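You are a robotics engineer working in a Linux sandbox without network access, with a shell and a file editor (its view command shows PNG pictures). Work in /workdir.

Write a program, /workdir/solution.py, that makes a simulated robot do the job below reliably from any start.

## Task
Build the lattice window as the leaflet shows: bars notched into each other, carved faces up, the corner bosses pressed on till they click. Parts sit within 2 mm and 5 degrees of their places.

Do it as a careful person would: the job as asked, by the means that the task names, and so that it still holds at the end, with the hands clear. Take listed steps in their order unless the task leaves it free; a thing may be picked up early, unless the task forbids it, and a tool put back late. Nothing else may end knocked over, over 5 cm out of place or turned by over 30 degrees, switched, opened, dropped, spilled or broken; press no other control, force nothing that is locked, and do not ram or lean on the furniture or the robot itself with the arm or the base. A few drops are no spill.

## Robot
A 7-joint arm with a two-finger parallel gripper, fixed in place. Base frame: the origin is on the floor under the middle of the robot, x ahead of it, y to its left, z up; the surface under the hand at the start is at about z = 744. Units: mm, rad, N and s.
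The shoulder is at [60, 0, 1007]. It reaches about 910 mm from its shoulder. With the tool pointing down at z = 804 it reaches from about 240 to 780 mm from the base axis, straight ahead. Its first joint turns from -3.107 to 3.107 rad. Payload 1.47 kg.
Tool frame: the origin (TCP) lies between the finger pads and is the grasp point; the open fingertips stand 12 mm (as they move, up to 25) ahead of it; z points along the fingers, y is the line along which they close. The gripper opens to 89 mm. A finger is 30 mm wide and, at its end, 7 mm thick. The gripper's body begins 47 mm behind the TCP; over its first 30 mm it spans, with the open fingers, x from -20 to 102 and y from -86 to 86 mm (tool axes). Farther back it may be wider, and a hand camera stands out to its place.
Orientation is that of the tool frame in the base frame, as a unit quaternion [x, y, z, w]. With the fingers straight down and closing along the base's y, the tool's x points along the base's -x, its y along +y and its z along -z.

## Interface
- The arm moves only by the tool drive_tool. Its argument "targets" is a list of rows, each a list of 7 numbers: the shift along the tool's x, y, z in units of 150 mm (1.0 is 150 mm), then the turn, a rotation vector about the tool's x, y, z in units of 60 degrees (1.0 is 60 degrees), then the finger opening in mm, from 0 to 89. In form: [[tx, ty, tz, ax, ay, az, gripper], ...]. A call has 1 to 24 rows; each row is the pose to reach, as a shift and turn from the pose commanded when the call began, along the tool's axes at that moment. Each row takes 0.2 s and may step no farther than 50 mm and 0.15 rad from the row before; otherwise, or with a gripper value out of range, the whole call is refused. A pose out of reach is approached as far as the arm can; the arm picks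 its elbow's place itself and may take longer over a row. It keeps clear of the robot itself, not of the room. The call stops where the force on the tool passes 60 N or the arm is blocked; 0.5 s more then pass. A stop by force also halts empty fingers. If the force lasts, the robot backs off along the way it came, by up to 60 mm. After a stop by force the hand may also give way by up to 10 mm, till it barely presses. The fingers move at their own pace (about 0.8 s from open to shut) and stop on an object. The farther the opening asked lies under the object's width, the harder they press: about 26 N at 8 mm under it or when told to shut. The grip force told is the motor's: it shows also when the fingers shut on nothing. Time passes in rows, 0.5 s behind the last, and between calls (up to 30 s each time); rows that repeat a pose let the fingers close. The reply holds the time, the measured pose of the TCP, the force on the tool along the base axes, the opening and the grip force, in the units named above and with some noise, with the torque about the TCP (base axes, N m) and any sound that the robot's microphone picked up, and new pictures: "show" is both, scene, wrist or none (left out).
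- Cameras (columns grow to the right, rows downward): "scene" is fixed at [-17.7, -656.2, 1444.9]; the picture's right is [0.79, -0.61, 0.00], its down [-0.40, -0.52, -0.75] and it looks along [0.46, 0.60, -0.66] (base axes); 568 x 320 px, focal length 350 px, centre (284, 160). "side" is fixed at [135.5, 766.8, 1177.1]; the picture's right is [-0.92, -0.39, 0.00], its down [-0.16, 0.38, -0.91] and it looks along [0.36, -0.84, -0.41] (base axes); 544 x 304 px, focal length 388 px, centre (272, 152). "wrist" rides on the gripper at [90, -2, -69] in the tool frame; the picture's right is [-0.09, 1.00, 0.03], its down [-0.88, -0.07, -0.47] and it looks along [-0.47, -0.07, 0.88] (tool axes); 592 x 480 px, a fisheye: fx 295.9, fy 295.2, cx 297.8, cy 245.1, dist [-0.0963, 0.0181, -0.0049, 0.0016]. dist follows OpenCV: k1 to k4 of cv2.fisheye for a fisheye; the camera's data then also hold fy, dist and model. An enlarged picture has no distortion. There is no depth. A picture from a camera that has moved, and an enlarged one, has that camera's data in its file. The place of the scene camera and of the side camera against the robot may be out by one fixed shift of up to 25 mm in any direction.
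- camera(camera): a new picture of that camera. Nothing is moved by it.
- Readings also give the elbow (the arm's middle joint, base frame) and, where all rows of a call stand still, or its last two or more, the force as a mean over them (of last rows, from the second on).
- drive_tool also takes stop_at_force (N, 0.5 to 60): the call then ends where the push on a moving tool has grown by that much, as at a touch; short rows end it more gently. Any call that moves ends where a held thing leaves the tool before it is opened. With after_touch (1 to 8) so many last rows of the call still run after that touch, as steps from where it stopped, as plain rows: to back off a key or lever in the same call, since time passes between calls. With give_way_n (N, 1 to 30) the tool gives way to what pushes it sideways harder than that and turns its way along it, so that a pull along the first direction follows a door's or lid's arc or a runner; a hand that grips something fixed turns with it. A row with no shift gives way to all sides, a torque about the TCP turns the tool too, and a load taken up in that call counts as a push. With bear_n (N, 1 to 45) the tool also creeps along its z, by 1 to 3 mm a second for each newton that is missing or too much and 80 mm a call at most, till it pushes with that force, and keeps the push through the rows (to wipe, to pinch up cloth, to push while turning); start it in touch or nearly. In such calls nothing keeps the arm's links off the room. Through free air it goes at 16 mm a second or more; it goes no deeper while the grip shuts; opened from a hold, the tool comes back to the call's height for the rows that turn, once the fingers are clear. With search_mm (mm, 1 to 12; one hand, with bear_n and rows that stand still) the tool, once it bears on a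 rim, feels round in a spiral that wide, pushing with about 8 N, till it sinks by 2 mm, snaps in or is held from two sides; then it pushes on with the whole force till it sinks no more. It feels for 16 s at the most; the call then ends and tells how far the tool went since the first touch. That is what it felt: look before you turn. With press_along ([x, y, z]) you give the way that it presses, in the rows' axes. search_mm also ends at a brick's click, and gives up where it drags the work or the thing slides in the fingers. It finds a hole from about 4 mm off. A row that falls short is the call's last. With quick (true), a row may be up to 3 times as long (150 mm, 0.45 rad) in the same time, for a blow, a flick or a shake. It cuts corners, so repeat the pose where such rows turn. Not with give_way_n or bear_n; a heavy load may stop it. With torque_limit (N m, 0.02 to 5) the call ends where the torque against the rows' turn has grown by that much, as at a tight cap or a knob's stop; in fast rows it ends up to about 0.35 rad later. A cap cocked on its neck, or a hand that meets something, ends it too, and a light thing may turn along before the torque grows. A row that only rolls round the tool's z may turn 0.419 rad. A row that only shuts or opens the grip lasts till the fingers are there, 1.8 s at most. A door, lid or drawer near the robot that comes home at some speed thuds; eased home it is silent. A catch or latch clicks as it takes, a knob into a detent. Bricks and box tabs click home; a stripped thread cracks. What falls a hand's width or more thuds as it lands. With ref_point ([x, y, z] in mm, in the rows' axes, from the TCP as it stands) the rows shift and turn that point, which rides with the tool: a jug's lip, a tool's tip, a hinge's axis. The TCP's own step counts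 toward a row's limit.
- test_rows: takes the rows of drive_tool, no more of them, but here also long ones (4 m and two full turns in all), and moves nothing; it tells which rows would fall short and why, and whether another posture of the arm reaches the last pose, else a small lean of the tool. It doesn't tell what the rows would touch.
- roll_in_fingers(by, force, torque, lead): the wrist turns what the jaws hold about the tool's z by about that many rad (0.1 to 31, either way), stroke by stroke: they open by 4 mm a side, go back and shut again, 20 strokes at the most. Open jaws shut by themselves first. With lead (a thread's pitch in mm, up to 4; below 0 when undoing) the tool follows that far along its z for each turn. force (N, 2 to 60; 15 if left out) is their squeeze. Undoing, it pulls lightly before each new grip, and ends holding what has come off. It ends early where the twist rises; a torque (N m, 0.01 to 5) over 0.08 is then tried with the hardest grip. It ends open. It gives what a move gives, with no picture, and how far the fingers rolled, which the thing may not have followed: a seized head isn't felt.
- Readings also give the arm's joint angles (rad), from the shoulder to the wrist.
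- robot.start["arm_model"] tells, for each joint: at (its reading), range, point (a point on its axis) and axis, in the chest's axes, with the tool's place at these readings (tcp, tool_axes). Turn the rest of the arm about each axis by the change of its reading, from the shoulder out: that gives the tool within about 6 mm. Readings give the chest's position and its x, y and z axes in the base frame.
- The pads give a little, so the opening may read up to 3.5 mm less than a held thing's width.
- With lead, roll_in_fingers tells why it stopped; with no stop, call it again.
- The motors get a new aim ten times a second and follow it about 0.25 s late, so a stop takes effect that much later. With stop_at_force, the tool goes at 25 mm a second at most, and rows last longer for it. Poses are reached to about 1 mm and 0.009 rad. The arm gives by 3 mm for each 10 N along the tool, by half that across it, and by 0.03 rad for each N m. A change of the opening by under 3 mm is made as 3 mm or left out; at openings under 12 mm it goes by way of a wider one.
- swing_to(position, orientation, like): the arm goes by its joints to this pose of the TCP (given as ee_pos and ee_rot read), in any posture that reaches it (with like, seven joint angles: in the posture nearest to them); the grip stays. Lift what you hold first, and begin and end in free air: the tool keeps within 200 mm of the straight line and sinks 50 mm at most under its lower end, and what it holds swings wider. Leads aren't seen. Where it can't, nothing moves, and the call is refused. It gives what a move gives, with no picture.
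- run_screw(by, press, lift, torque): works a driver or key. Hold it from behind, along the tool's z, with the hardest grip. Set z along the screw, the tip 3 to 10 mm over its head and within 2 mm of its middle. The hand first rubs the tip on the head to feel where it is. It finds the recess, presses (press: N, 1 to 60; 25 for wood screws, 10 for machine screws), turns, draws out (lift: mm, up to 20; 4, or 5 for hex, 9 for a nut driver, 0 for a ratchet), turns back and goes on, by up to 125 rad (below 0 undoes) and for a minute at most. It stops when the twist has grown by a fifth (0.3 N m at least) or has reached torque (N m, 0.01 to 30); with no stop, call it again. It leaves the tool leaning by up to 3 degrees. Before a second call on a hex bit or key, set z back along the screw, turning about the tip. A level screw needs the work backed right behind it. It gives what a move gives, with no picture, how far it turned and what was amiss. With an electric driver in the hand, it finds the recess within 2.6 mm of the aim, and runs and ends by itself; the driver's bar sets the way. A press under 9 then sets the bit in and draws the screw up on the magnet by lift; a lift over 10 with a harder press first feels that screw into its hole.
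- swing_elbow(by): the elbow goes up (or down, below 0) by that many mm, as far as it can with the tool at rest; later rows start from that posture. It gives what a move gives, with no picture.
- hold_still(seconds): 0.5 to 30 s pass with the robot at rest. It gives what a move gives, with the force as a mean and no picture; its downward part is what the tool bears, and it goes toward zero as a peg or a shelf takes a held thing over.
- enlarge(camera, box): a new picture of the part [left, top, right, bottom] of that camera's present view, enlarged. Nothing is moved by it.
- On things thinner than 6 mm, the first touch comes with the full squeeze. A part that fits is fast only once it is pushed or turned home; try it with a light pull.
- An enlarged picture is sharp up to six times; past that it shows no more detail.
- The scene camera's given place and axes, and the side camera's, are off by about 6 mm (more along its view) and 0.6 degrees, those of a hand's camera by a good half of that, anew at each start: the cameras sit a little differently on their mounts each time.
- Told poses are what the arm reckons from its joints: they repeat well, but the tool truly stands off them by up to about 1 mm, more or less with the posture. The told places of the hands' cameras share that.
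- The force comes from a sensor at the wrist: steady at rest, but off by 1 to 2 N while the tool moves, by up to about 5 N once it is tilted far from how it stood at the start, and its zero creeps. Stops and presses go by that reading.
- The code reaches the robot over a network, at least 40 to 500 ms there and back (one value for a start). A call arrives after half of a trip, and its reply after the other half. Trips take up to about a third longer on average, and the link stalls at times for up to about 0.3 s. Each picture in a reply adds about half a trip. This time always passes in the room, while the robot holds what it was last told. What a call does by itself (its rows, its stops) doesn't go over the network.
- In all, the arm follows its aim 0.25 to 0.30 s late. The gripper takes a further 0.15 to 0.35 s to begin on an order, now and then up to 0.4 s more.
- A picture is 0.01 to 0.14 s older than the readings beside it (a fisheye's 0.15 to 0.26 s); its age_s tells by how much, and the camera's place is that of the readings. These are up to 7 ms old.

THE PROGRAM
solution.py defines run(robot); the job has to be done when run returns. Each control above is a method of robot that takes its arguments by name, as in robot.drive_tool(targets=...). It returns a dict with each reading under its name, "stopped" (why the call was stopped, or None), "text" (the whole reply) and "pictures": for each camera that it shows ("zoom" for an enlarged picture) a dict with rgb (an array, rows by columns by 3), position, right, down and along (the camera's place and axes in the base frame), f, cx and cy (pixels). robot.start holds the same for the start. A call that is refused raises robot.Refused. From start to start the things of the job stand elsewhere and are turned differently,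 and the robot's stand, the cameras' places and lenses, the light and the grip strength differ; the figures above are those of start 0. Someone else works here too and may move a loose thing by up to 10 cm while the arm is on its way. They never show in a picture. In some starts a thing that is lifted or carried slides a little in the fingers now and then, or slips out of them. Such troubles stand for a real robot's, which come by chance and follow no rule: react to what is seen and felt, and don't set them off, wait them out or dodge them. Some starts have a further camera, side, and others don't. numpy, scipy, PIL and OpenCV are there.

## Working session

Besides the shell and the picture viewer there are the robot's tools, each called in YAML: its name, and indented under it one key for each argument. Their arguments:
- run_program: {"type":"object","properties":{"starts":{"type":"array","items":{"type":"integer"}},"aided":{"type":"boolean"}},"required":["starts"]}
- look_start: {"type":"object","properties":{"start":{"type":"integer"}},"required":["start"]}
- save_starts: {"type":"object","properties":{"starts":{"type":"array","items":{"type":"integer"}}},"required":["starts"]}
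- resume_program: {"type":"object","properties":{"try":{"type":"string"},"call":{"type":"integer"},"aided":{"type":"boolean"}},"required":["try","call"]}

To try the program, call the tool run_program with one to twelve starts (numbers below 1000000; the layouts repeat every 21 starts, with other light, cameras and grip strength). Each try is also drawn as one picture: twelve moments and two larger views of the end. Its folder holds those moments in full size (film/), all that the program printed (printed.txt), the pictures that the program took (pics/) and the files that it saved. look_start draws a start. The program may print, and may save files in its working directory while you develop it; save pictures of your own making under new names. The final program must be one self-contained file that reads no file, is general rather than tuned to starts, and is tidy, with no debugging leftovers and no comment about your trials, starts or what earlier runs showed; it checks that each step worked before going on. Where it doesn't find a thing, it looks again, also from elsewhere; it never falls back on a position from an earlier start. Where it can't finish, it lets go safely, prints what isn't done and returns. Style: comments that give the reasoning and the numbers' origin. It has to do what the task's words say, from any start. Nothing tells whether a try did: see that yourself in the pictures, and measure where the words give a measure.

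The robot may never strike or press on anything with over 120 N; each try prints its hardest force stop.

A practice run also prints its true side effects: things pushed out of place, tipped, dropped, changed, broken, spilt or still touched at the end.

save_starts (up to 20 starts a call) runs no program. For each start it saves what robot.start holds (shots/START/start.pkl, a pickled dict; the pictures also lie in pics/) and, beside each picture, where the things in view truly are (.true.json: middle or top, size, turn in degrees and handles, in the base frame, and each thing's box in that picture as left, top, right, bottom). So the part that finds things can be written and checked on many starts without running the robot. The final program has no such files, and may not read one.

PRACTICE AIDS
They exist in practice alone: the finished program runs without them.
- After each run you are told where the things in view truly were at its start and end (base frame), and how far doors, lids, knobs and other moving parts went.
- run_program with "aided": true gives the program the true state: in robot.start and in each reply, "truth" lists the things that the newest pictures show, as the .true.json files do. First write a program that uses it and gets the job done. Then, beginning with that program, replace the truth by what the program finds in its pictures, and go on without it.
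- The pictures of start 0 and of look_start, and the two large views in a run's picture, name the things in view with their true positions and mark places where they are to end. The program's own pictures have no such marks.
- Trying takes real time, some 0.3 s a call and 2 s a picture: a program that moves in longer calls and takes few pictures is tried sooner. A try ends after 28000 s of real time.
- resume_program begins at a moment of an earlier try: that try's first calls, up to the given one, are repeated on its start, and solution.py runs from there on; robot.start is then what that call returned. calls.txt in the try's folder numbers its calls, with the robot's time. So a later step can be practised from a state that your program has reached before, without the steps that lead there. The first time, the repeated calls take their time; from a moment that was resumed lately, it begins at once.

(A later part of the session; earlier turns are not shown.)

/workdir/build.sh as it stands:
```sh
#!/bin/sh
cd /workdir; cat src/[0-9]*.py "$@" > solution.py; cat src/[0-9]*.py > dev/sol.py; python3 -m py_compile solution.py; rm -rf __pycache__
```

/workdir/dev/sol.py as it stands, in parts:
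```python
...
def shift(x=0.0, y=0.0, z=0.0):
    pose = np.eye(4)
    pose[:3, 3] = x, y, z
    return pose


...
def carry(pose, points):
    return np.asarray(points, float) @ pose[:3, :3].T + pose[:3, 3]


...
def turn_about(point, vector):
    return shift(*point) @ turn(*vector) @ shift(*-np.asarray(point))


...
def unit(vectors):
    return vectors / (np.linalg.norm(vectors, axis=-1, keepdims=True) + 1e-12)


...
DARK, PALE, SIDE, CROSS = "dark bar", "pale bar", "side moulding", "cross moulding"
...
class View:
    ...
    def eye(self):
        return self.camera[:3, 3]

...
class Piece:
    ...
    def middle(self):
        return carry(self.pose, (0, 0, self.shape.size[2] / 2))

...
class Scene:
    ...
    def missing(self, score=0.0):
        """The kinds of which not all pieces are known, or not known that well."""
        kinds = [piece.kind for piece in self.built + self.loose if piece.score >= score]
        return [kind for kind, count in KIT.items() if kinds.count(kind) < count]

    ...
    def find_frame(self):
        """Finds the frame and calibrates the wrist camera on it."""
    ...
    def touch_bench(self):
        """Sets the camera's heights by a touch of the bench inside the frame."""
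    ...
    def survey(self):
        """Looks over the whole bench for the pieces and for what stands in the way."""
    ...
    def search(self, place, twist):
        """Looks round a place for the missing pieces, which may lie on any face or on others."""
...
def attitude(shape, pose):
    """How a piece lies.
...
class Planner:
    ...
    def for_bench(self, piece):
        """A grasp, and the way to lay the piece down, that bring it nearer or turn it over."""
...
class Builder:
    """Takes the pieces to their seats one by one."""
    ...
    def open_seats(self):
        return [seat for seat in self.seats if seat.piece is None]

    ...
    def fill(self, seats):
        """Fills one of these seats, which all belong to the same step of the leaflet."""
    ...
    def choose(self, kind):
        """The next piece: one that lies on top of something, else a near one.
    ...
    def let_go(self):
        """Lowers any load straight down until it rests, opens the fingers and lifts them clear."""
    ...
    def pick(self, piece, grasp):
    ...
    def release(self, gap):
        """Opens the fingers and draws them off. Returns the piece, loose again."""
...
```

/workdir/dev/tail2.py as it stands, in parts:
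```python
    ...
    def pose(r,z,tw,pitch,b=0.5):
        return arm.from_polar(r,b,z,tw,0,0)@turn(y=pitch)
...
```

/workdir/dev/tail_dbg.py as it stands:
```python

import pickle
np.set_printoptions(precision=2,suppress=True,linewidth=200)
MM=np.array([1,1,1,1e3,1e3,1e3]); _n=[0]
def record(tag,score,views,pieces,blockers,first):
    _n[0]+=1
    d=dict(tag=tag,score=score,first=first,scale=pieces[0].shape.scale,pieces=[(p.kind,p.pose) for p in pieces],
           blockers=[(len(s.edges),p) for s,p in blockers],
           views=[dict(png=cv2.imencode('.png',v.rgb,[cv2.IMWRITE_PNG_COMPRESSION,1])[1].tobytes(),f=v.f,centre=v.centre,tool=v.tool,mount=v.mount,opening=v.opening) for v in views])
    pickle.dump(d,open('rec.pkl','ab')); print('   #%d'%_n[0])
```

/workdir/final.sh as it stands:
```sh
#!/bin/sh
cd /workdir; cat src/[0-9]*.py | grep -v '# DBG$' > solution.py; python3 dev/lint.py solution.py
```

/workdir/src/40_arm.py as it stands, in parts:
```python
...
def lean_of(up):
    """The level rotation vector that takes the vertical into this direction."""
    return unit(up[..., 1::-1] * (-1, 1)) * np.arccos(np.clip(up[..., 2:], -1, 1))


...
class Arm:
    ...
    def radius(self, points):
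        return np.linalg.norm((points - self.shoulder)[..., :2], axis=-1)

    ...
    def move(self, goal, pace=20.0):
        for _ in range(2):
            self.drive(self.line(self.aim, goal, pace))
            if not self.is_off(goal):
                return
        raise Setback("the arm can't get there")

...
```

```bash
cd /workdir; for d in runs/038_*; do echo $d; sed -n '/^missing/,$p' $d/printed.txt | grep -v "#\|crowd\|^ *\.$\|elbow\|rough\|above" | sed 's/  */ /g' | cut -c1-130 | head -20; done
```

```text
runs/038_start30
missing [] 17
PICK dark bar [808.07 368.16 742.35] along -69 pitch 0.00 roll 0.48 skew 0.00 spare 5 bite 5.5 cost 4.38 twist -1.5
 confirm dark bar [808.07 368.16 742.35] [-0.17 -0.14 0. 0.65] 0.84
 confirm dark bar [808.28 368.1 742.36] [-0. -0.08 0.01 0.23] 0.84
 down [ 0.1 -0.1 -0.4] [-0.46 0.42 -0.42 2.11 3. -0.75] None
 dip -2.5236582999140182 11.439439027901244 [ 0.65 1.3 -0.29 0.76 0.45 0.63 1.3 ]
 grip 12.0 9.6 [-0.1 -0.5 2.6] [ 0.27 0.75 2.79 1.76 -5.26 3.11]
 load [ -0.38 2.82 0.75 366.32 2.46 1.98] 0.87
 load [ -0.06 -0.56 -0.44 -60.19 -1.31 0.19] 0.88
 put [700. 140. 734.7] [-0.63 -0.05 0.08 -0.95 0.21 1.74] [ 0.8 0.85 -0.54 1.64 0.57 0.51 1.58]
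 confirm dark bar [699.93 140.62 742.35] [0.62 0.56 0. 2.16] 0.79
AFTER True
runs/038_start51
missing [] 17
PICK dark bar [807.63 368.69 741.96] along -69 pitch 0.00 roll 0.48 skew 0.00 spare 5 bite 5.6 cost 4.34 twist -1.5
 confirm dark bar [807.63 368.69 741.96] [-0.72 0.34 0. -1.02] 0.89
 confirm dark bar [807.76 367.9 741.97] [-0.19 0.05 0.01 -0.81] 0.83
 down [-0.1 0.2 0.2] [ 0.32 -0.18 1.78 -2.28 0.2 0.77] None
 dip -2.293244574739333 11.794769450932336 [ 0.65 1.31 -0.29 0.75 0.45 0.64 1.31]
 grip 9.9 9.6 [-0.3 -0.1 2.6] [-0.49 -0.02 1.47 0.56 0.61 -1.15]
 load [ -0.55 1.83 0.39 146.78 3.24 1.7 ] 0.88
 load [ -0.31 -0.15 0.78 -42.27 4.83 -2.69] 0.84
 put [700. 140. 734.3] [-0.24 -0.97 0.25 -2.7 1.33 -6.62] [ 0.67 0.93 -0.48 1.36 0.47 0.85 1.64]
 confirm dark bar [701.38 140.21 741.96] [1.1 0.15 0. 5.41] 0.85
AFTER True
runs/038_start72
missing [] 17
PICK dark bar [806.63 367.92 741.74] along -61 pitch 0.00 roll 0.48 skew 0.00 spare 5 bite 5.5 cost 4.19 twist -1.5
 confirm dark bar [806.63 367.92 741.74] [-0.33 -0.24 -0. -0.51] 0.86
 confirm dark bar [807.01 367.79 741.74] [-0.41 -0.55 -0.03 -1.23] 0.85
 down [-0.2 -0.1 0. ] [-0.37 0.45 0.64 -1.86 -2.76 -0.17] None
 dip -2.2808267594647305 11.85594011048454 [ 0.41 1.31 0.26 0.76 -0.29 0.62 1.57]
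 grip 9.6 9.6 [-0.4 -0.1 2.5] [ 0.14 0.63 2.58 -0.14 -3.66 0.05]
 load [-0.53 0.03 -0.31 -0.32 -3.62 -0.68] 0.81
 load [-0.05 -0.05 0.09 0.06 0.58 -0.35] 0.85
 put [700. 140. 734.1] [-0.03 -0.08 0.55 1.67 -0.79 -1.8 ] [ 0.22 0.94 0.13 1.23 -0.12 0.98 1.94]
 confirm dark bar [700.23 140.05 741.74] [0.34 0.25 0. 1.09] 0.8
AFTER True
runs/038_start9
missing [] 17
PICK dark bar [807.98 367.55 742.15] along -69 pitch 0.00 roll 0.48 skew 0.00 spare 5 bite 5.5 cost 4.31 twist -1.5
 confirm dark bar [807.98 367.55 742.15] [-0.37 -0.34 0. 0.54] 0.88
 confirm dark bar [808.47 367.44 742.15] [-0.19 -0.06 0.03 0.11] 0.89
 down [ 0.7 -0.5 0.4] [ 0.09 0.32 0.74 -1.12 -2.12 2.08] None
 dip -2.7026597473712854 11.372651125297466 [ 0.65 1.31 -0.28 0.74 0.44 0.65 1.3 ]
 grip 9.6 9.6 [ 0.3 -0.7 1.9] [-0.1 1.1 2.81 -0.43 -1.03 -0.96]
 load [ 0.31 -0.05 0.07 0.08 -1.01 -0.35] 0.85
 load [-0.35 -0.05 0.71 0.11 6.58 0.21] 0.78
 put [700. 140. 734.5] [-0.61 -0.52 -0.3 2.63 3.54 -2.69] [ 0.62 1.01 -0.49 1.19 0.48 1.04 1.65]
 confirm dark bar [700.76 140.53 742.15] [0.26 0.22 0. 2.33] 0.93
AFTER True
```

```bash
cd /workdir; cat > dev/tail_rake.py <<'E'

def run(robot):
    b=Builder(robot); sc=b.scene; arm=b.arm
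    sc.find_frame(); sc.touch_bench(); sc.survey(); print('missing',sc.missing(),len(sc.loose))
    p=max(sc.loose,key=lambda p:arm.radius(p.middle)); print('FAR',p.kind,p.middle)
    try:
        if p.kind!=DARK:
            sc.loose.remove(p); q=b.choose(p.kind); print('FOUND',q.middle,arm.reply['t'])
        else:
            g,rest=b.planner.for_bench(p)
            for _ in range(4):
                b.pick(p,g); arm.move(turn_about(carry(arm.pose,(0,0,25)),unit(lean_of(-arm.pose[:3,2])).tolist()+[0]) @ np.eye(4) @ arm.aim if False else shift(z=3)@turn_about(carry(arm.pose,(0,0,25)),np.r_[0.25*unit(lean_of(-arm.pose[:3,2])),0])@arm.aim)
                q=b.release(30); sc.loose.remove(q); sc.search(q.middle,.9)
                p=max((x for x in sc.loose if x.kind==DARK),key=lambda x:x.middle[0]); print('NOW',p.middle,p.pose[2,:3])
                if attitude(p.shape,p.pose): break
            for _ in range(4): b.fill([s for s in b.open_seats() if s.kind==DARK])
            print('DARK DONE')
    except Setback as e:
        print('SETBACK',e); b.let_go()
    print(' '*2600+'.')
E
./build.sh dev/tail_dbg.py dev/tail_rake.py
```

```text
(no output)
```

run_program:
  starts: [9,76]

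```text
start 9: the program ran to its end; ended at 411 s after 238 calls; force stops 0; side effects: none; picture: runs/039_start9/film.png
truly, at the start (base frame, mm): dark lattice bar middle [560.0, -251.0, 742.0], turned -89.0 degrees; pale lattice bar middle [468.0, 327.0, 742.0], turned -94.0 degrees; dark lattice bar middle [700.0, 460.0, 742.0], turned 89.0 degrees; pale lattice bar middle [531.0, 266.0, 742.0], turned -91.0 degrees; dark lattice bar middle [808.0, 368.0, 742.0], turned -55.0 degrees; pale lattice bar middle [445.0, -256.0, 742.0], turned -88.0 degrees; dark lattice bar middle [655.0, 343.0, 742.0], turned -82.0 degrees; pale lattice bar middle [491.0, 265.0, 742.0], turned 86.0 degrees; side moulding middle [381.0, -303.0, 740.0], turned -84.0 degrees; cross moulding middle [597.0, 374.0, 740.0], turned -76.0 degrees; side moulding middle [507.0, -226.0, 740.0], turned -89.0 degrees; cross moulding middle [404.0, 283.0, 740.0], turned -82.0 degrees; peacock crest middle [634.0, -244.0, 741.0], turned 146.0 degrees; corner boss middle [600.0, -335.0, 741.0], turned 108.0 degrees; corner boss middle [822.0, -226.0, 741.0], turned 175.0 degrees; corner boss middle [690.0, -23.0, 741.0], turned -78.0 degrees
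truly, at the end (base frame, mm): dark lattice bar middle [560.0, -251.0, 742.0], turned -89.0 degrees; pale lattice bar middle [468.0, 327.0, 742.0], turned -94.0 degrees; dark lattice bar middle [700.0, 460.0, 742.0], turned 89.0 degrees; pale lattice bar middle [531.0, 266.0, 742.0], turned -91.0 degrees; dark lattice bar middle [822.0, 378.0, 742.0], turned -54.0 degrees; pale lattice bar middle [445.0, -256.0, 742.0], turned -88.0 degrees; dark lattice bar middle [655.0, 343.0, 742.0], turned -82.0 degrees; pale lattice bar middle [491.0, 265.0, 742.0], turned 86.0 degrees; side moulding middle [381.0, -303.0, 740.0], turned -84.0 degrees; cross moulding middle [597.0, 374.0, 740.0], turned -76.0 degrees; side moulding middle [507.0, -226.0, 740.0], turned -89.0 degrees; cross moulding middle [404.0, 283.0, 740.0], turned -82.0 degrees; peacock crest middle [634.0, -244.0, 741.0], turned 146.0 degrees; corner boss middle [600.0, -335.0, 741.0], turned 108.0 degrees; corner boss middle [822.0, -226.0, 741.0], turned 175.0 degrees; corner boss middle [690.0, -23.0, 741.0], turned -78.0 degrees
                                                                                                                                                                                                                                                                                                                                                                                                                                                                                                                                                                                                                                                                                                                                                                                                                                                                                                                                                                                                                                                                                                                                                                                                                                                                                                                                    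                                                                                                                                                                                                                                                                                                                                                                                                                                                                                                                                                                                                                                                                                                                                                                                                                                                                                                                                                                                                                                                                                                                                                                                                                                                              .

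start 76: the program ran to its end; ended at 220 s after 121 calls; force stops 0; side effects: none; picture: runs/039_start76/film.png
truly, at the start (base frame, mm): dark lattice bar middle [430.0, 330.0, 750.0], turned 81.0 degrees; pale lattice bar middle [467.0, 258.0, 750.0], turned -106.0 degrees; dark lattice bar middle [512.0, 254.0, 750.0], turned -102.0 degrees; pale lattice bar middle [522.0, -382.0, 750.0], turned 85.0 degrees; dark lattice bar middle [463.0, -404.0, 750.0], turned -102.0 degrees; pale lattice bar middle [631.0, 218.0, 750.0], turned -83.0 degrees; dark lattice bar middle [679.0, 212.0, 750.0], turned -94.0 degrees; pale lattice bar middle [585.0, 286.0, 750.0], turned 93.0 degrees; side moulding middle [362.0, -335.0, 747.0], turned -107.0 degrees; cross moulding middle [435.0, -330.0, 747.0], turned -99.0 degrees; side moulding middle [754.0, 170.0, 747.0], turned -113.0 degrees; cross moulding middle [896.0, 216.0, 747.0], turned -155.0 degrees; peacock crest middle [672.0, -424.0, 749.0], turned 76.0 degrees; corner boss middle [730.0, -453.0, 749.0], turned 65.0 degrees; corner boss middle [672.0, -489.0, 749.0], turned 80.0 degrees; corner boss middle [691.0, -134.0, 749.0], turned 19.0 degrees
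truly, at the end (base frame, mm): dark lattice bar middle [430.0, 330.0, 750.0], turned 81.0 degrees; pale lattice bar middle [467.0, 258.0, 750.0], turned -106.0 degrees; dark lattice bar middle [512.0, 254.0, 750.0], turned -102.0 degrees; pale lattice bar middle [522.0, -382.0, 750.0], turned 85.0 degrees; dark lattice bar middle [463.0, -404.0, 750.0], turned -102.0 degrees; pale lattice bar middle [631.0, 218.0, 750.0], turned -83.0 degrees; dark lattice bar middle [679.0, 212.0, 750.0], turned -94.0 degrees; pale lattice bar middle [585.0, 286.0, 750.0], turned 93.0 degrees; side moulding middle [362.0, -335.0, 747.0], turned -107.0 degrees; cross moulding middle [435.0, -330.0, 747.0], turned -99.0 degrees; side moulding middle [754.0, 170.0, 747.0], turned -113.0 degrees; cross moulding middle [896.0, 216.0, 747.0], turned -155.0 degrees; peacock crest middle [672.0, -424.0, 749.0], turned 76.0 degrees; corner boss middle [730.0, -453.0, 749.0], turned 65.0 degrees; corner boss middle [672.0, -489.0, 749.0], turned 80.0 degrees; corner boss middle [691.0, -134.0, 749.0], turned 19.0 degrees
                                                                                                                                                                                                                                                                                                                                                                                                                                                                                                                                                                                                                                                                                                                                                                                                                                                                                                                                                                                                                                                                                                                                                                                                                                                                                                                                  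                                                                                                                                                                                                                                                                                                                                                                                                                                                                                                                                                                                                                                                                                                                                                                                                                                                                                                                                                                                                                                                                                                                                                                                                                                                                .
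```

```bash
cd /workdir; for d in runs/039_*; do echo $d; sed -n '/^missing/,$p' $d/printed.txt | grep "^[A-Za-z]\|  grip\|drag\|SHORT\|crowd" | sed 's/  */ /g' | cut -c1-150 | head -50; done
```

```text
runs/039_start76
missing [] 17
FAR cross moulding [895.84 216.26 747.94]
FOUND [ 435.18 -331.16 747.94] 219.3
runs/039_start9
missing [] 17
FAR dark bar [807.93 367.32 742.34]
 grip 10.0 9.5 [ 1.3 -0.1 2.7] [ 0.29 1.21 3.08 2.21 1.18 -2.12]
NOW [814.72 372.09 742.35] [0. 0. 1.]
 grip 9.6 9.5 [ 0.5 -0.4 0.4] [ 0.04 0.55 2.47 -1.82 1.88 -0.34]
NOW [821.3 376.84 745.88] [-0.04 0.01 1. ]
SETBACK it is no longer where it lay
```

```bash
cd /workdir && cat final.sh build.sh && wc -l src/*.py
```

```text
#!/bin/sh
cd /workdir; cat src/[0-9]*.py | grep -v '# DBG$' > solution.py; python3 dev/lint.py solution.py
#!/bin/sh
cd /workdir; cat src/[0-9]*.py "$@" > solution.py; cat src/[0-9]*.py > dev/sol.py; python3 -m py_compile solution.py; rm -rf __pycache__
    18 src/00_head.py
   215 src/10_geom.py
   116 src/20_parts.py
   210 src/30_vision.py
   134 src/35_search.py
   300 src/40_arm.py
   190 src/50_bench.py
   154 src/55_room.py
   406 src/60_scene.py
   310 src/65_plan.py
   393 src/70_build.py
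  2446 total
```

```bash
cd /workdir && cat src/65_plan.py
```

```text
# ----------------------------------------------------------------------------
# Planning: where a piece belongs, how to take it and where to set it down
# ----------------------------------------------------------------------------

SQUARE_TURNS = [turn(*vector) for vector in Rotation.create_group("O").as_rotvec()]
ROUND_TURNS = [turn(z=angle) for angle in np.arange(12) * np.pi / 6]
RELEASE_GAP = 7  # mm by which the fingers open to let go; more would touch the neighbours
SKEWS = (-0.3, -0.15, 0.15, 0.3)  # rad; with more, the pads' slanting edges ride up on a bar
SHOVE = 27  # mm; an open finger needs a gap of 21
RAKE = 70  # mm; that saves the hand 0.3 rad of lean
EASY_REACH = 660  # mm from the shoulder; with the fingers straight down it ends at 725
UPRIGHT, ON_END, ASTRAY = 0, 1, 2  # so many quarter turns from lying right
# A push over the bench: the tool starts next to the thing and goes this level way.
Stroke = collections.namedtuple("Stroke", "thing tool way")


class Seat:
    """A piece's place on the frame.

    depth: how far over its place the piece starts to engage. drop: how far
    over it the piece has to be let go, as the fingers can't follow farther.
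    """

    def __init__(self, kind, x, y, z, yaw, depth, drop=0.0):
        self.kind, self.place, self.yaw = kind, np.array([x, y, z], float), yaw
        self.depth, self.drop = depth, drop
        self.piece = None

    def poses(self, frame):
        """The poses in which a piece sits right here."""
        pose = frame.pose @ shift(*self.place * frame.shape.scale) @ turn(z=self.yaw)
        return [pose @ spin for spin in ROUND_TURNS[::{BOSS: 1, CREST: 12}.get(self.kind, 6)]]

    def miss(self, piece, frame):
        """How far the piece's ends are, at worst, beside and over their places."""
        ends = [(side * piece.shape.size[0] / 2 * (self.kind != BOSS), 0, z)
                for side in (-1, 1) for z in (0, piece.shape.size[2] / 2)]
        misses = [carry(piece.pose, ends) - carry(pose, ends) for pose in self.poses(frame)]
        return min((np.linalg.norm(miss[:, :2], axis=1).max(), np.abs(miss[:, 2]).max())
                   for miss in misses)


def leaflet_seats():
    """The leaflet's steps 2 to 7, in its order; step 1 is the frame."""
    across, slot, pin = np.pi / 2, FRAME_TOP - SLOT_FLOOR, PIN_TOP - FRAME_TOP
    return ([Seat(DARK, 0, y, SLOT_FLOOR, 0, slot) for y in SLOTS]
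            + [Seat(PALE, x, 0, SLOT_FLOOR, across, slot, drop=7.5) for x in SLOTS]
            + [Seat(CREST, 0, CREST_Y, FRAME_TOP, 0, PEG_TOP - FRAME_TOP)]
            + [Seat(SIDE, x, 0, FRAME_TOP, across, pin) for x in (-PIN, PIN)]
            + [Seat(CROSS, 0, y, FRAME_TOP, 0, pin - 6) for y in (-PIN, PIN)]
            + [Seat(BOSS, x, y, MOULDING_TOP, 0, PIN_TOP - MOULDING_TOP)
               for x in (-PIN, PIN) for y in (-PIN, PIN)])


def attitude(shape, pose):
    """How a piece lies.

    Near the bench the hand can turn a piece over only about the line along which
    the fingers close. So a bar on its side is first stood on end and taken anew.
    """
    up = pose[2, :3]
    if up[2] > 0.71:
        return UPRIGHT
    return ON_END if (abs(up[0]) > 0.71 if shape.is_long else up[2] > -0.71) else ASTRAY


class Grasp:
    """A way to take a piece.

    facing: turns the piece's axes into ones with z up and y the line of closing.
    along, tips: where the middle of the fingertips is, off its middle and over its underside.
    pitch, roll: how far the hand leans along and across the piece.
    skew: how far the fingers stand turned about the vertical; they swing the piece round as
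    they shut. Unlike a roll, that lets the hand lean outward with both fingers low.
    """

    def __init__(self, shape, facing, along, tips, pitch, roll, skew, spare):
        self.facing, self.askew = facing, abs(roll) + abs(skew)
        lying = shape.resting(facing)
        points = carry(lying, shape.edges[:, :3] * shape.scale)
        _, self.width, height = np.ptp(carry(lying, shape.corners), axis=0)
        self.opening = self.width / np.cos(self.askew) + 7 * abs(roll) + spare
        lowest = 16 * np.sin(abs(pitch)) + (self.opening / 2 + 8) * np.sin(abs(roll)) + 1
        tips = max(tips, lowest, height - 18)
        tool = (shift(along, 0, (height + tips) / 2) @ turn(x=roll) @ shift(z=(tips - height) / 2)
                @ turn(y=pitch) @ shift(z=tip_reach(self.width)) @ FINGERS_DOWN)
        # How far the piece's two sides reach into the pads, which are 30 mm wide.
        x, _, z = carry(inverse(tool), points).T
        depth = np.minimum(tip_reach(self.width) - z, 15 - np.abs(x))
        self.bite = min(depth[side * points[:, 1] > self.width / 2 - 0.15].max()
                        for side in (-1, 1))
        first, last = np.sort(points[depth >= min(self.bite, 0), 0])[[0, -1]]
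        # A rolled finger's rounded tip leaves that much more room, which is taken up by feel.
        self.dip = 4 * abs(roll) if abs(roll) > 0.2 else 0
        self.bite += self.dip
        self.opening += (last - first) * abs(np.tan(skew))
        self.held = inverse(tool) @ lying  # the piece's pose on the tool, once swung round
        self.stance = inverse(lying) @ turn_about(((first + last) / 2, 0, 0), (0, 0, skew)) @ tool


class Planner:
    """Chooses among grasps and spots. Costs are scaled so that 1 rad of lean counts as 1."""

    def __init__(self, scene):
        self.scene, self.arm = scene, scene.arm
        self.random = np.random.default_rng(0)
        self.whim = 0.0  # raised after setbacks, so that the same plan isn't tried over and over

    def crowding(self, tool, opening):
        return self.scene.surroundings.crowding(tool[None], opening)[0]

    def strain(self, tool, opening):
        """What speaks against a pose: a twisted wrist, a stretched arm, tall things near.

        In the last 10 mm of its reach, the arm misses its aim by some millimetres.
        """
        arm, twist = self.arm, self.arm.polar(tool)[3]
        return (abs(twist) / 20 + 2 * arm.cramp(tool, twist)
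                + (max(18 - arm.spare_reach(tool), 0) / 10) ** 2 + self.crowding(tool, opening))

    def leeway(self, piece, pose):
        """How far the piece's surface keeps from all else as it slides to this pose."""
        surroundings = self.scene.surroundings
        points = np.vstack(np.linspace(piece.skin, carry(pose, piece.shape.skin), 4)[1:])
        return np.min([surroundings.room(points), surroundings.from_edge(points),
                       *(other.gap(points) for other in self.scene.others(piece))], axis=0)

    def facings(self, piece):
        """The turns that lay the piece as it lies now, with a width that the fingers span."""
        up = piece.pose[2, :3]
        if piece.kind == BOSS and abs(up[2]) > 0.71:
            return [spin @ turn(x=np.pi * (up[2] < 0)) for spin in ROUND_TURNS]
        rolled = turn(z=-np.arctan2(up[1], up[0]) * (piece.kind == BOSS))
        turns = sorted(SQUARE_TURNS @ rolled, key=lambda facing: -facing[2, :3] @ up)[:4]
        return [facing for facing in turns if np.abs(facing[1, :3]) @ piece.shape.size < 70
                and (piece.shape.is_long or abs(facing[1, 2]) < 0.5)]

    def best_grasp(self, piece, tips, pitches, rolls, purpose):
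        """The cheapest grasp for which `purpose` gives a cost and an outcome, not None."""
        scene, arm, shape = self.scene, self.arm, piece.shape
        lying = shape.is_long and abs(piece.pose[2, 0]) < 0.71
        alongs = np.arange(-88, 89, 8) * shape.scale if lying else (-10, -5, 0, 5, 10)
        slants = [(roll, 0) for roll in rolls] + [(0, skew) for skew in SKEWS if lying]
        options = [(abs(along) / 100 + abs(pitch) + 3 * abs(roll) + 1.5 * abs(skew)
                    + 0.3 * (spare < 8) + self.whim * self.random.random(),
                    facing, along, pitch, roll, skew, spare)
                   for facing, along, pitch, (roll, skew), spare in itertools.product(
                       self.facings(piece), alongs, pitches, slants, (12, 5)) if pitch or not skew]
        options.sort(key=lambda one: one[0])
        best = np.inf, None, None
        for cost, facing, along, pitch, roll, skew, spare in options:
            if cost >= best[0]:
                break
            grasp = Grasp(shape, facing, along, tips, pitch, roll, skew, spare)
            tool = piece.pose @ grasp.stance
            if grasp.bite < 3.5 or not arm.suits(tool):
                continue
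            # A shallow bite is worst with rolled fingers, of which the upper one may slip off.
            cost += max(8 - grasp.bite, 0) * (0.1 + abs(roll)) + self.strain(tool, grasp.opening)
            if cost >= best[0] or not scene.fits(tool, grasp.opening, scene.others()):
                continue
            if skew and self.leeway(piece, tool @ grasp.held).min() < 3:
                continue
            extra, outcome = purpose(grasp)
            if outcome is not None and cost + extra < best[0] and arm.can_reach(tool):
                best = cost + extra, grasp, outcome
                grasp.text = f"along {along:.0f} pitch {pitch:.2f} roll {roll:.2f} skew {skew:.2f} spare {spare} bite {grasp.bite:.1f} cost {best[0]:.2f} twist {arm.polar(tool)[3]:.1f}"  # DBG
        return best[1:]

    def seating(self, seat, held, width, slack=0.0):
        """The cost and the pose of the best way to bring a piece, so held, to its seat."""
        scene, arm, frame = self.scene, self.arm, self.scene.frame
        options = []
        for pose in seat.poses(frame):
            tool = shift(z=seat.drop * frame.shape.scale + slack) @ pose @ inverse(held)
            # The camera should look along the lintel or the sill, not out over the bench.
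            outlook = abs(carry(inverse(frame.pose) @ tool, (60, 0, 0))[0])
            options.append((outlook / 150 + self.strain(tool, width), pose, tool))
        for cost, pose, tool in sorted(options, key=lambda one: one[0]):
            if arm.suits(tool) and scene.fits(tool, width + RELEASE_GAP, [frame, *scene.built]):
                return cost, pose
        return np.inf, None

    def for_seat(self, piece, seat):
        """A square grasp with which the piece can go straight to the seat, or None."""
        def to_seat(grasp):
            # Within 10 mm of something tall, it is better drawn out with the hand aslant.
            if self.crowding(piece.pose @ grasp.stance, grasp.opening) > 0.5:
                return np.inf, None
            return self.seating(seat, grasp.held, grasp.width)

        if attitude(piece.shape, piece.pose) != UPRIGHT:
            return None
        return self.best_grasp(piece, (2.5 + seat.drop) * piece.shape.scale, [0], [0], to_seat)[0]

    def for_bench(self, piece):
        """A grasp, and the way to lay the piece down, that bring it nearer or turn it over."""
        shape, now = piece.shape, attitude(piece.shape, piece.pose)
        if now == UPRIGHT:
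            return self.best_grasp(piece, 2, np.arange(-9, 10) * 0.1, np.arange(-10, 11) * 0.06,
                                   lambda grasp: (0, shape.resting(np.eye(4))))

        # A squat piece, which leaves the hand little room, drops the last 0.6 rad by itself.
        shorts = (0.3, 0.6) if now == ON_END and not shape.is_long else (0,)

        def quarter_turn(grasp):
            for short, side in itertools.product(shorts, (-1, 1)):
                rest = shape.resting(turn(y=side * (np.pi / 2 - short)) @ grasp.facing)
                tool = rest @ inverse(grasp.held)
                lean = np.arccos(-tool[2, 2])
                # If the fingertips land first, the piece has that far to go by itself.
                hand = hand_shape(round(grasp.opening), True)
                fall = max(-carry(tool, hand.corners)[:, 2].min(), 0)
                # To stand a bar up, its length has to be in the camera's sight.
                unseen = shape.is_long and now == ASTRAY and grasp.held[0, 3] < 15
                if attitude(shape, rest) < now and fall < 7 and lean < 1.05:
                    return fall / 5 + unseen + 4 * max(lean - np.pi / 4, 0), rest
            return np.inf, None

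        # Half of the turn is made before the grip, so that the arm stays well over the bench.
        return self.best_grasp(piece, 2, np.arange(-10, 11) * np.pi / 32, [0], quarter_turn)

    def stroke(self, thing, tool, way):
        """The push this way by shut fingers that are set on the thing, or None if it can't be."""
        scene = self.scene
        if scene.fits(tool, 0, [thing]):
            return None
        while not scene.fits(tool, 0, [thing]):
            tool = shift(*-3 * unit(way)) @ tool
        if all(self.arm.suits(end) and self.crowding(end, 0) < 1
               and scene.fits(end, 0, scene.others(thing)) for end in (tool, shift(*way) @ tool)):
            return Stroke(thing, tool, way)
        return None

    def for_raking(self, piece):
        """A stroke of shut fingertips that draws a far piece nearer, or None.

        A long piece is drawn off its middle, which takes less push and is less apt to tip it.
        """
        arm, length = self.arm, piece.shape.size[0] * piece.shape.is_long
        if arm.radius(piece.middle) < EASY_REACH:
            return None
        for lean, end, twist in itertools.product(np.arange(9) * 0.1, (-1, 1), (1.57, -1.57)):
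            spot = piece.middle + 0.3 * end * length * piece.pose[:3, 0]
            bearing = arm.bearing(spot)
            way = -RAKE * turn(z=bearing)[:3, 0]
            tool = hand_pose(*spot[:2], self.scene.bench_z + 3 + 7 * lean, bearing + twist,
                             -lean * turn(z=bearing)[:2, 1]) @ shift(z=-tip_reach(0))
            stroke = self.stroke(piece, tool, way)
            if stroke and self.scene.surroundings.room(piece.skin + way).min() > 5:
                print("RAKE", lean, end, twist, way)  # DBG
                return stroke
        return None

    def for_shoving(self, piece):
        """A stroke of shut fingertips that parts a hemmed-in piece from its neighbour."""
        scene = self.scene
        neighbour = min(scene.others(piece), key=lambda other: other.gap(piece.skin).min())

        def room(yaw):
            gaps = self.leeway(piece, shift(*SHOVE * turn(z=yaw)[:3, 0]) @ piece.pose)
            return np.minimum(gaps, 25).mean() + min(gaps.min(), 0)

        yaws = sorted(yaw_of(piece.pose) + np.arange(12) * np.pi / 6, key=room, reverse=True)
        sides = (piece, 1, scene.bench_z + 3), (neighbour, -1, piece.corners[:, 2].max() + 2)
        for yaw, (thing, sign, tips), aside, spin in itertools.product(
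                yaws[:7], sides, (0, -6, 6, -12, 12), ROUND_TURNS[::3]):
            way = sign * SHOVE * turn(z=yaw)[:3, 0]
            tool = hand_pose(*piece.middle[:2] + way[:2] * (sign < 0), tips + tip_reach(0), yaw)
            stroke = self.stroke(thing, tool @ shift(y=aside) @ spin, way)
            if stroke:
                return stroke
        raise Setback("the fingers can't get at it")

    def free_spot(self, rest, seat):
        """A pose on the bare bench for the load, from which it can be taken on."""
        scene, arm, load = self.scene, self.arm, self.scene.load
        ground, surroundings = Ground(scene.others(), scene.bench_z), scene.surroundings
        places = plan_points(MAP_LOW, MAP_HIGH, 20, scene.bench_z).reshape(-1, 3)
        places = places[(arm.radius(places) > 330) & (arm.radius(places) < EASY_REACH)]
        poses = np.array([turn(z=yaw) @ rest for yaw in np.arange(16) * np.pi / 8])[:, None]
        poses = (np.array([shift(*place) for place in places]) @ poses).reshape(-1, 4, 4)
        tools, points = poses @ inverse(load.pose), carry_each(poses, load.shape.skin[::5])
        turning = Rotation.from_matrix(tools[:, :3, :3] @ arm.pose[:3, :3].T).magnitude()
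        twists = arm.polar(tools)[:, 3]
        spacing = np.minimum(ground.spacing(points), surroundings.room(points) - 15).min(1)
        spacing = np.minimum(spacing, surroundings.from_edge(points).min(1) - 30)
        cost = (np.maximum(45 - spacing, 0) ** 2 / 150
                + 10 * surroundings.crowding(tools, arm.opening + 16) + 4 * arm.cramp(tools, twists)
                + np.linalg.norm((tools - arm.pose)[:, :2, 3], axis=1) / 200 + turning / 2)
        if attitude(load.shape, rest) != UPRIGHT:  # a leant hand needs reach to spare all round
            cost += np.maximum(arm.polar(tools)[:, 0] - 520, 0) / 50
        fallback = None
        for _ in range(60):
            best = cost.argmin()
            pose, tool = poses[best], tools[best]
            cost[(np.abs(tools - tool) < (0.01, 0.01, 0.01, 50)).all((1, 2))] = np.inf
            if (arm.suits(tool) and scene.fits(shift(z=8) @ tool, arm.opening + 16, scene.others())
                    and arm.can_reach(tool)):
                piece = Piece(load.kind, load.shape, pose)
                piece.pose = piece.laid_flat(scene.bench_z)
                if (self.for_seat(piece, seat) if attitude(load.shape, pose) == UPRIGHT
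                        else self.for_bench(piece)[0]):
                    return pose
                fallback = pose if fallback is None else fallback
        if fallback is None:
            raise Setback("there is no free spot on the bench")
        return fallback
```

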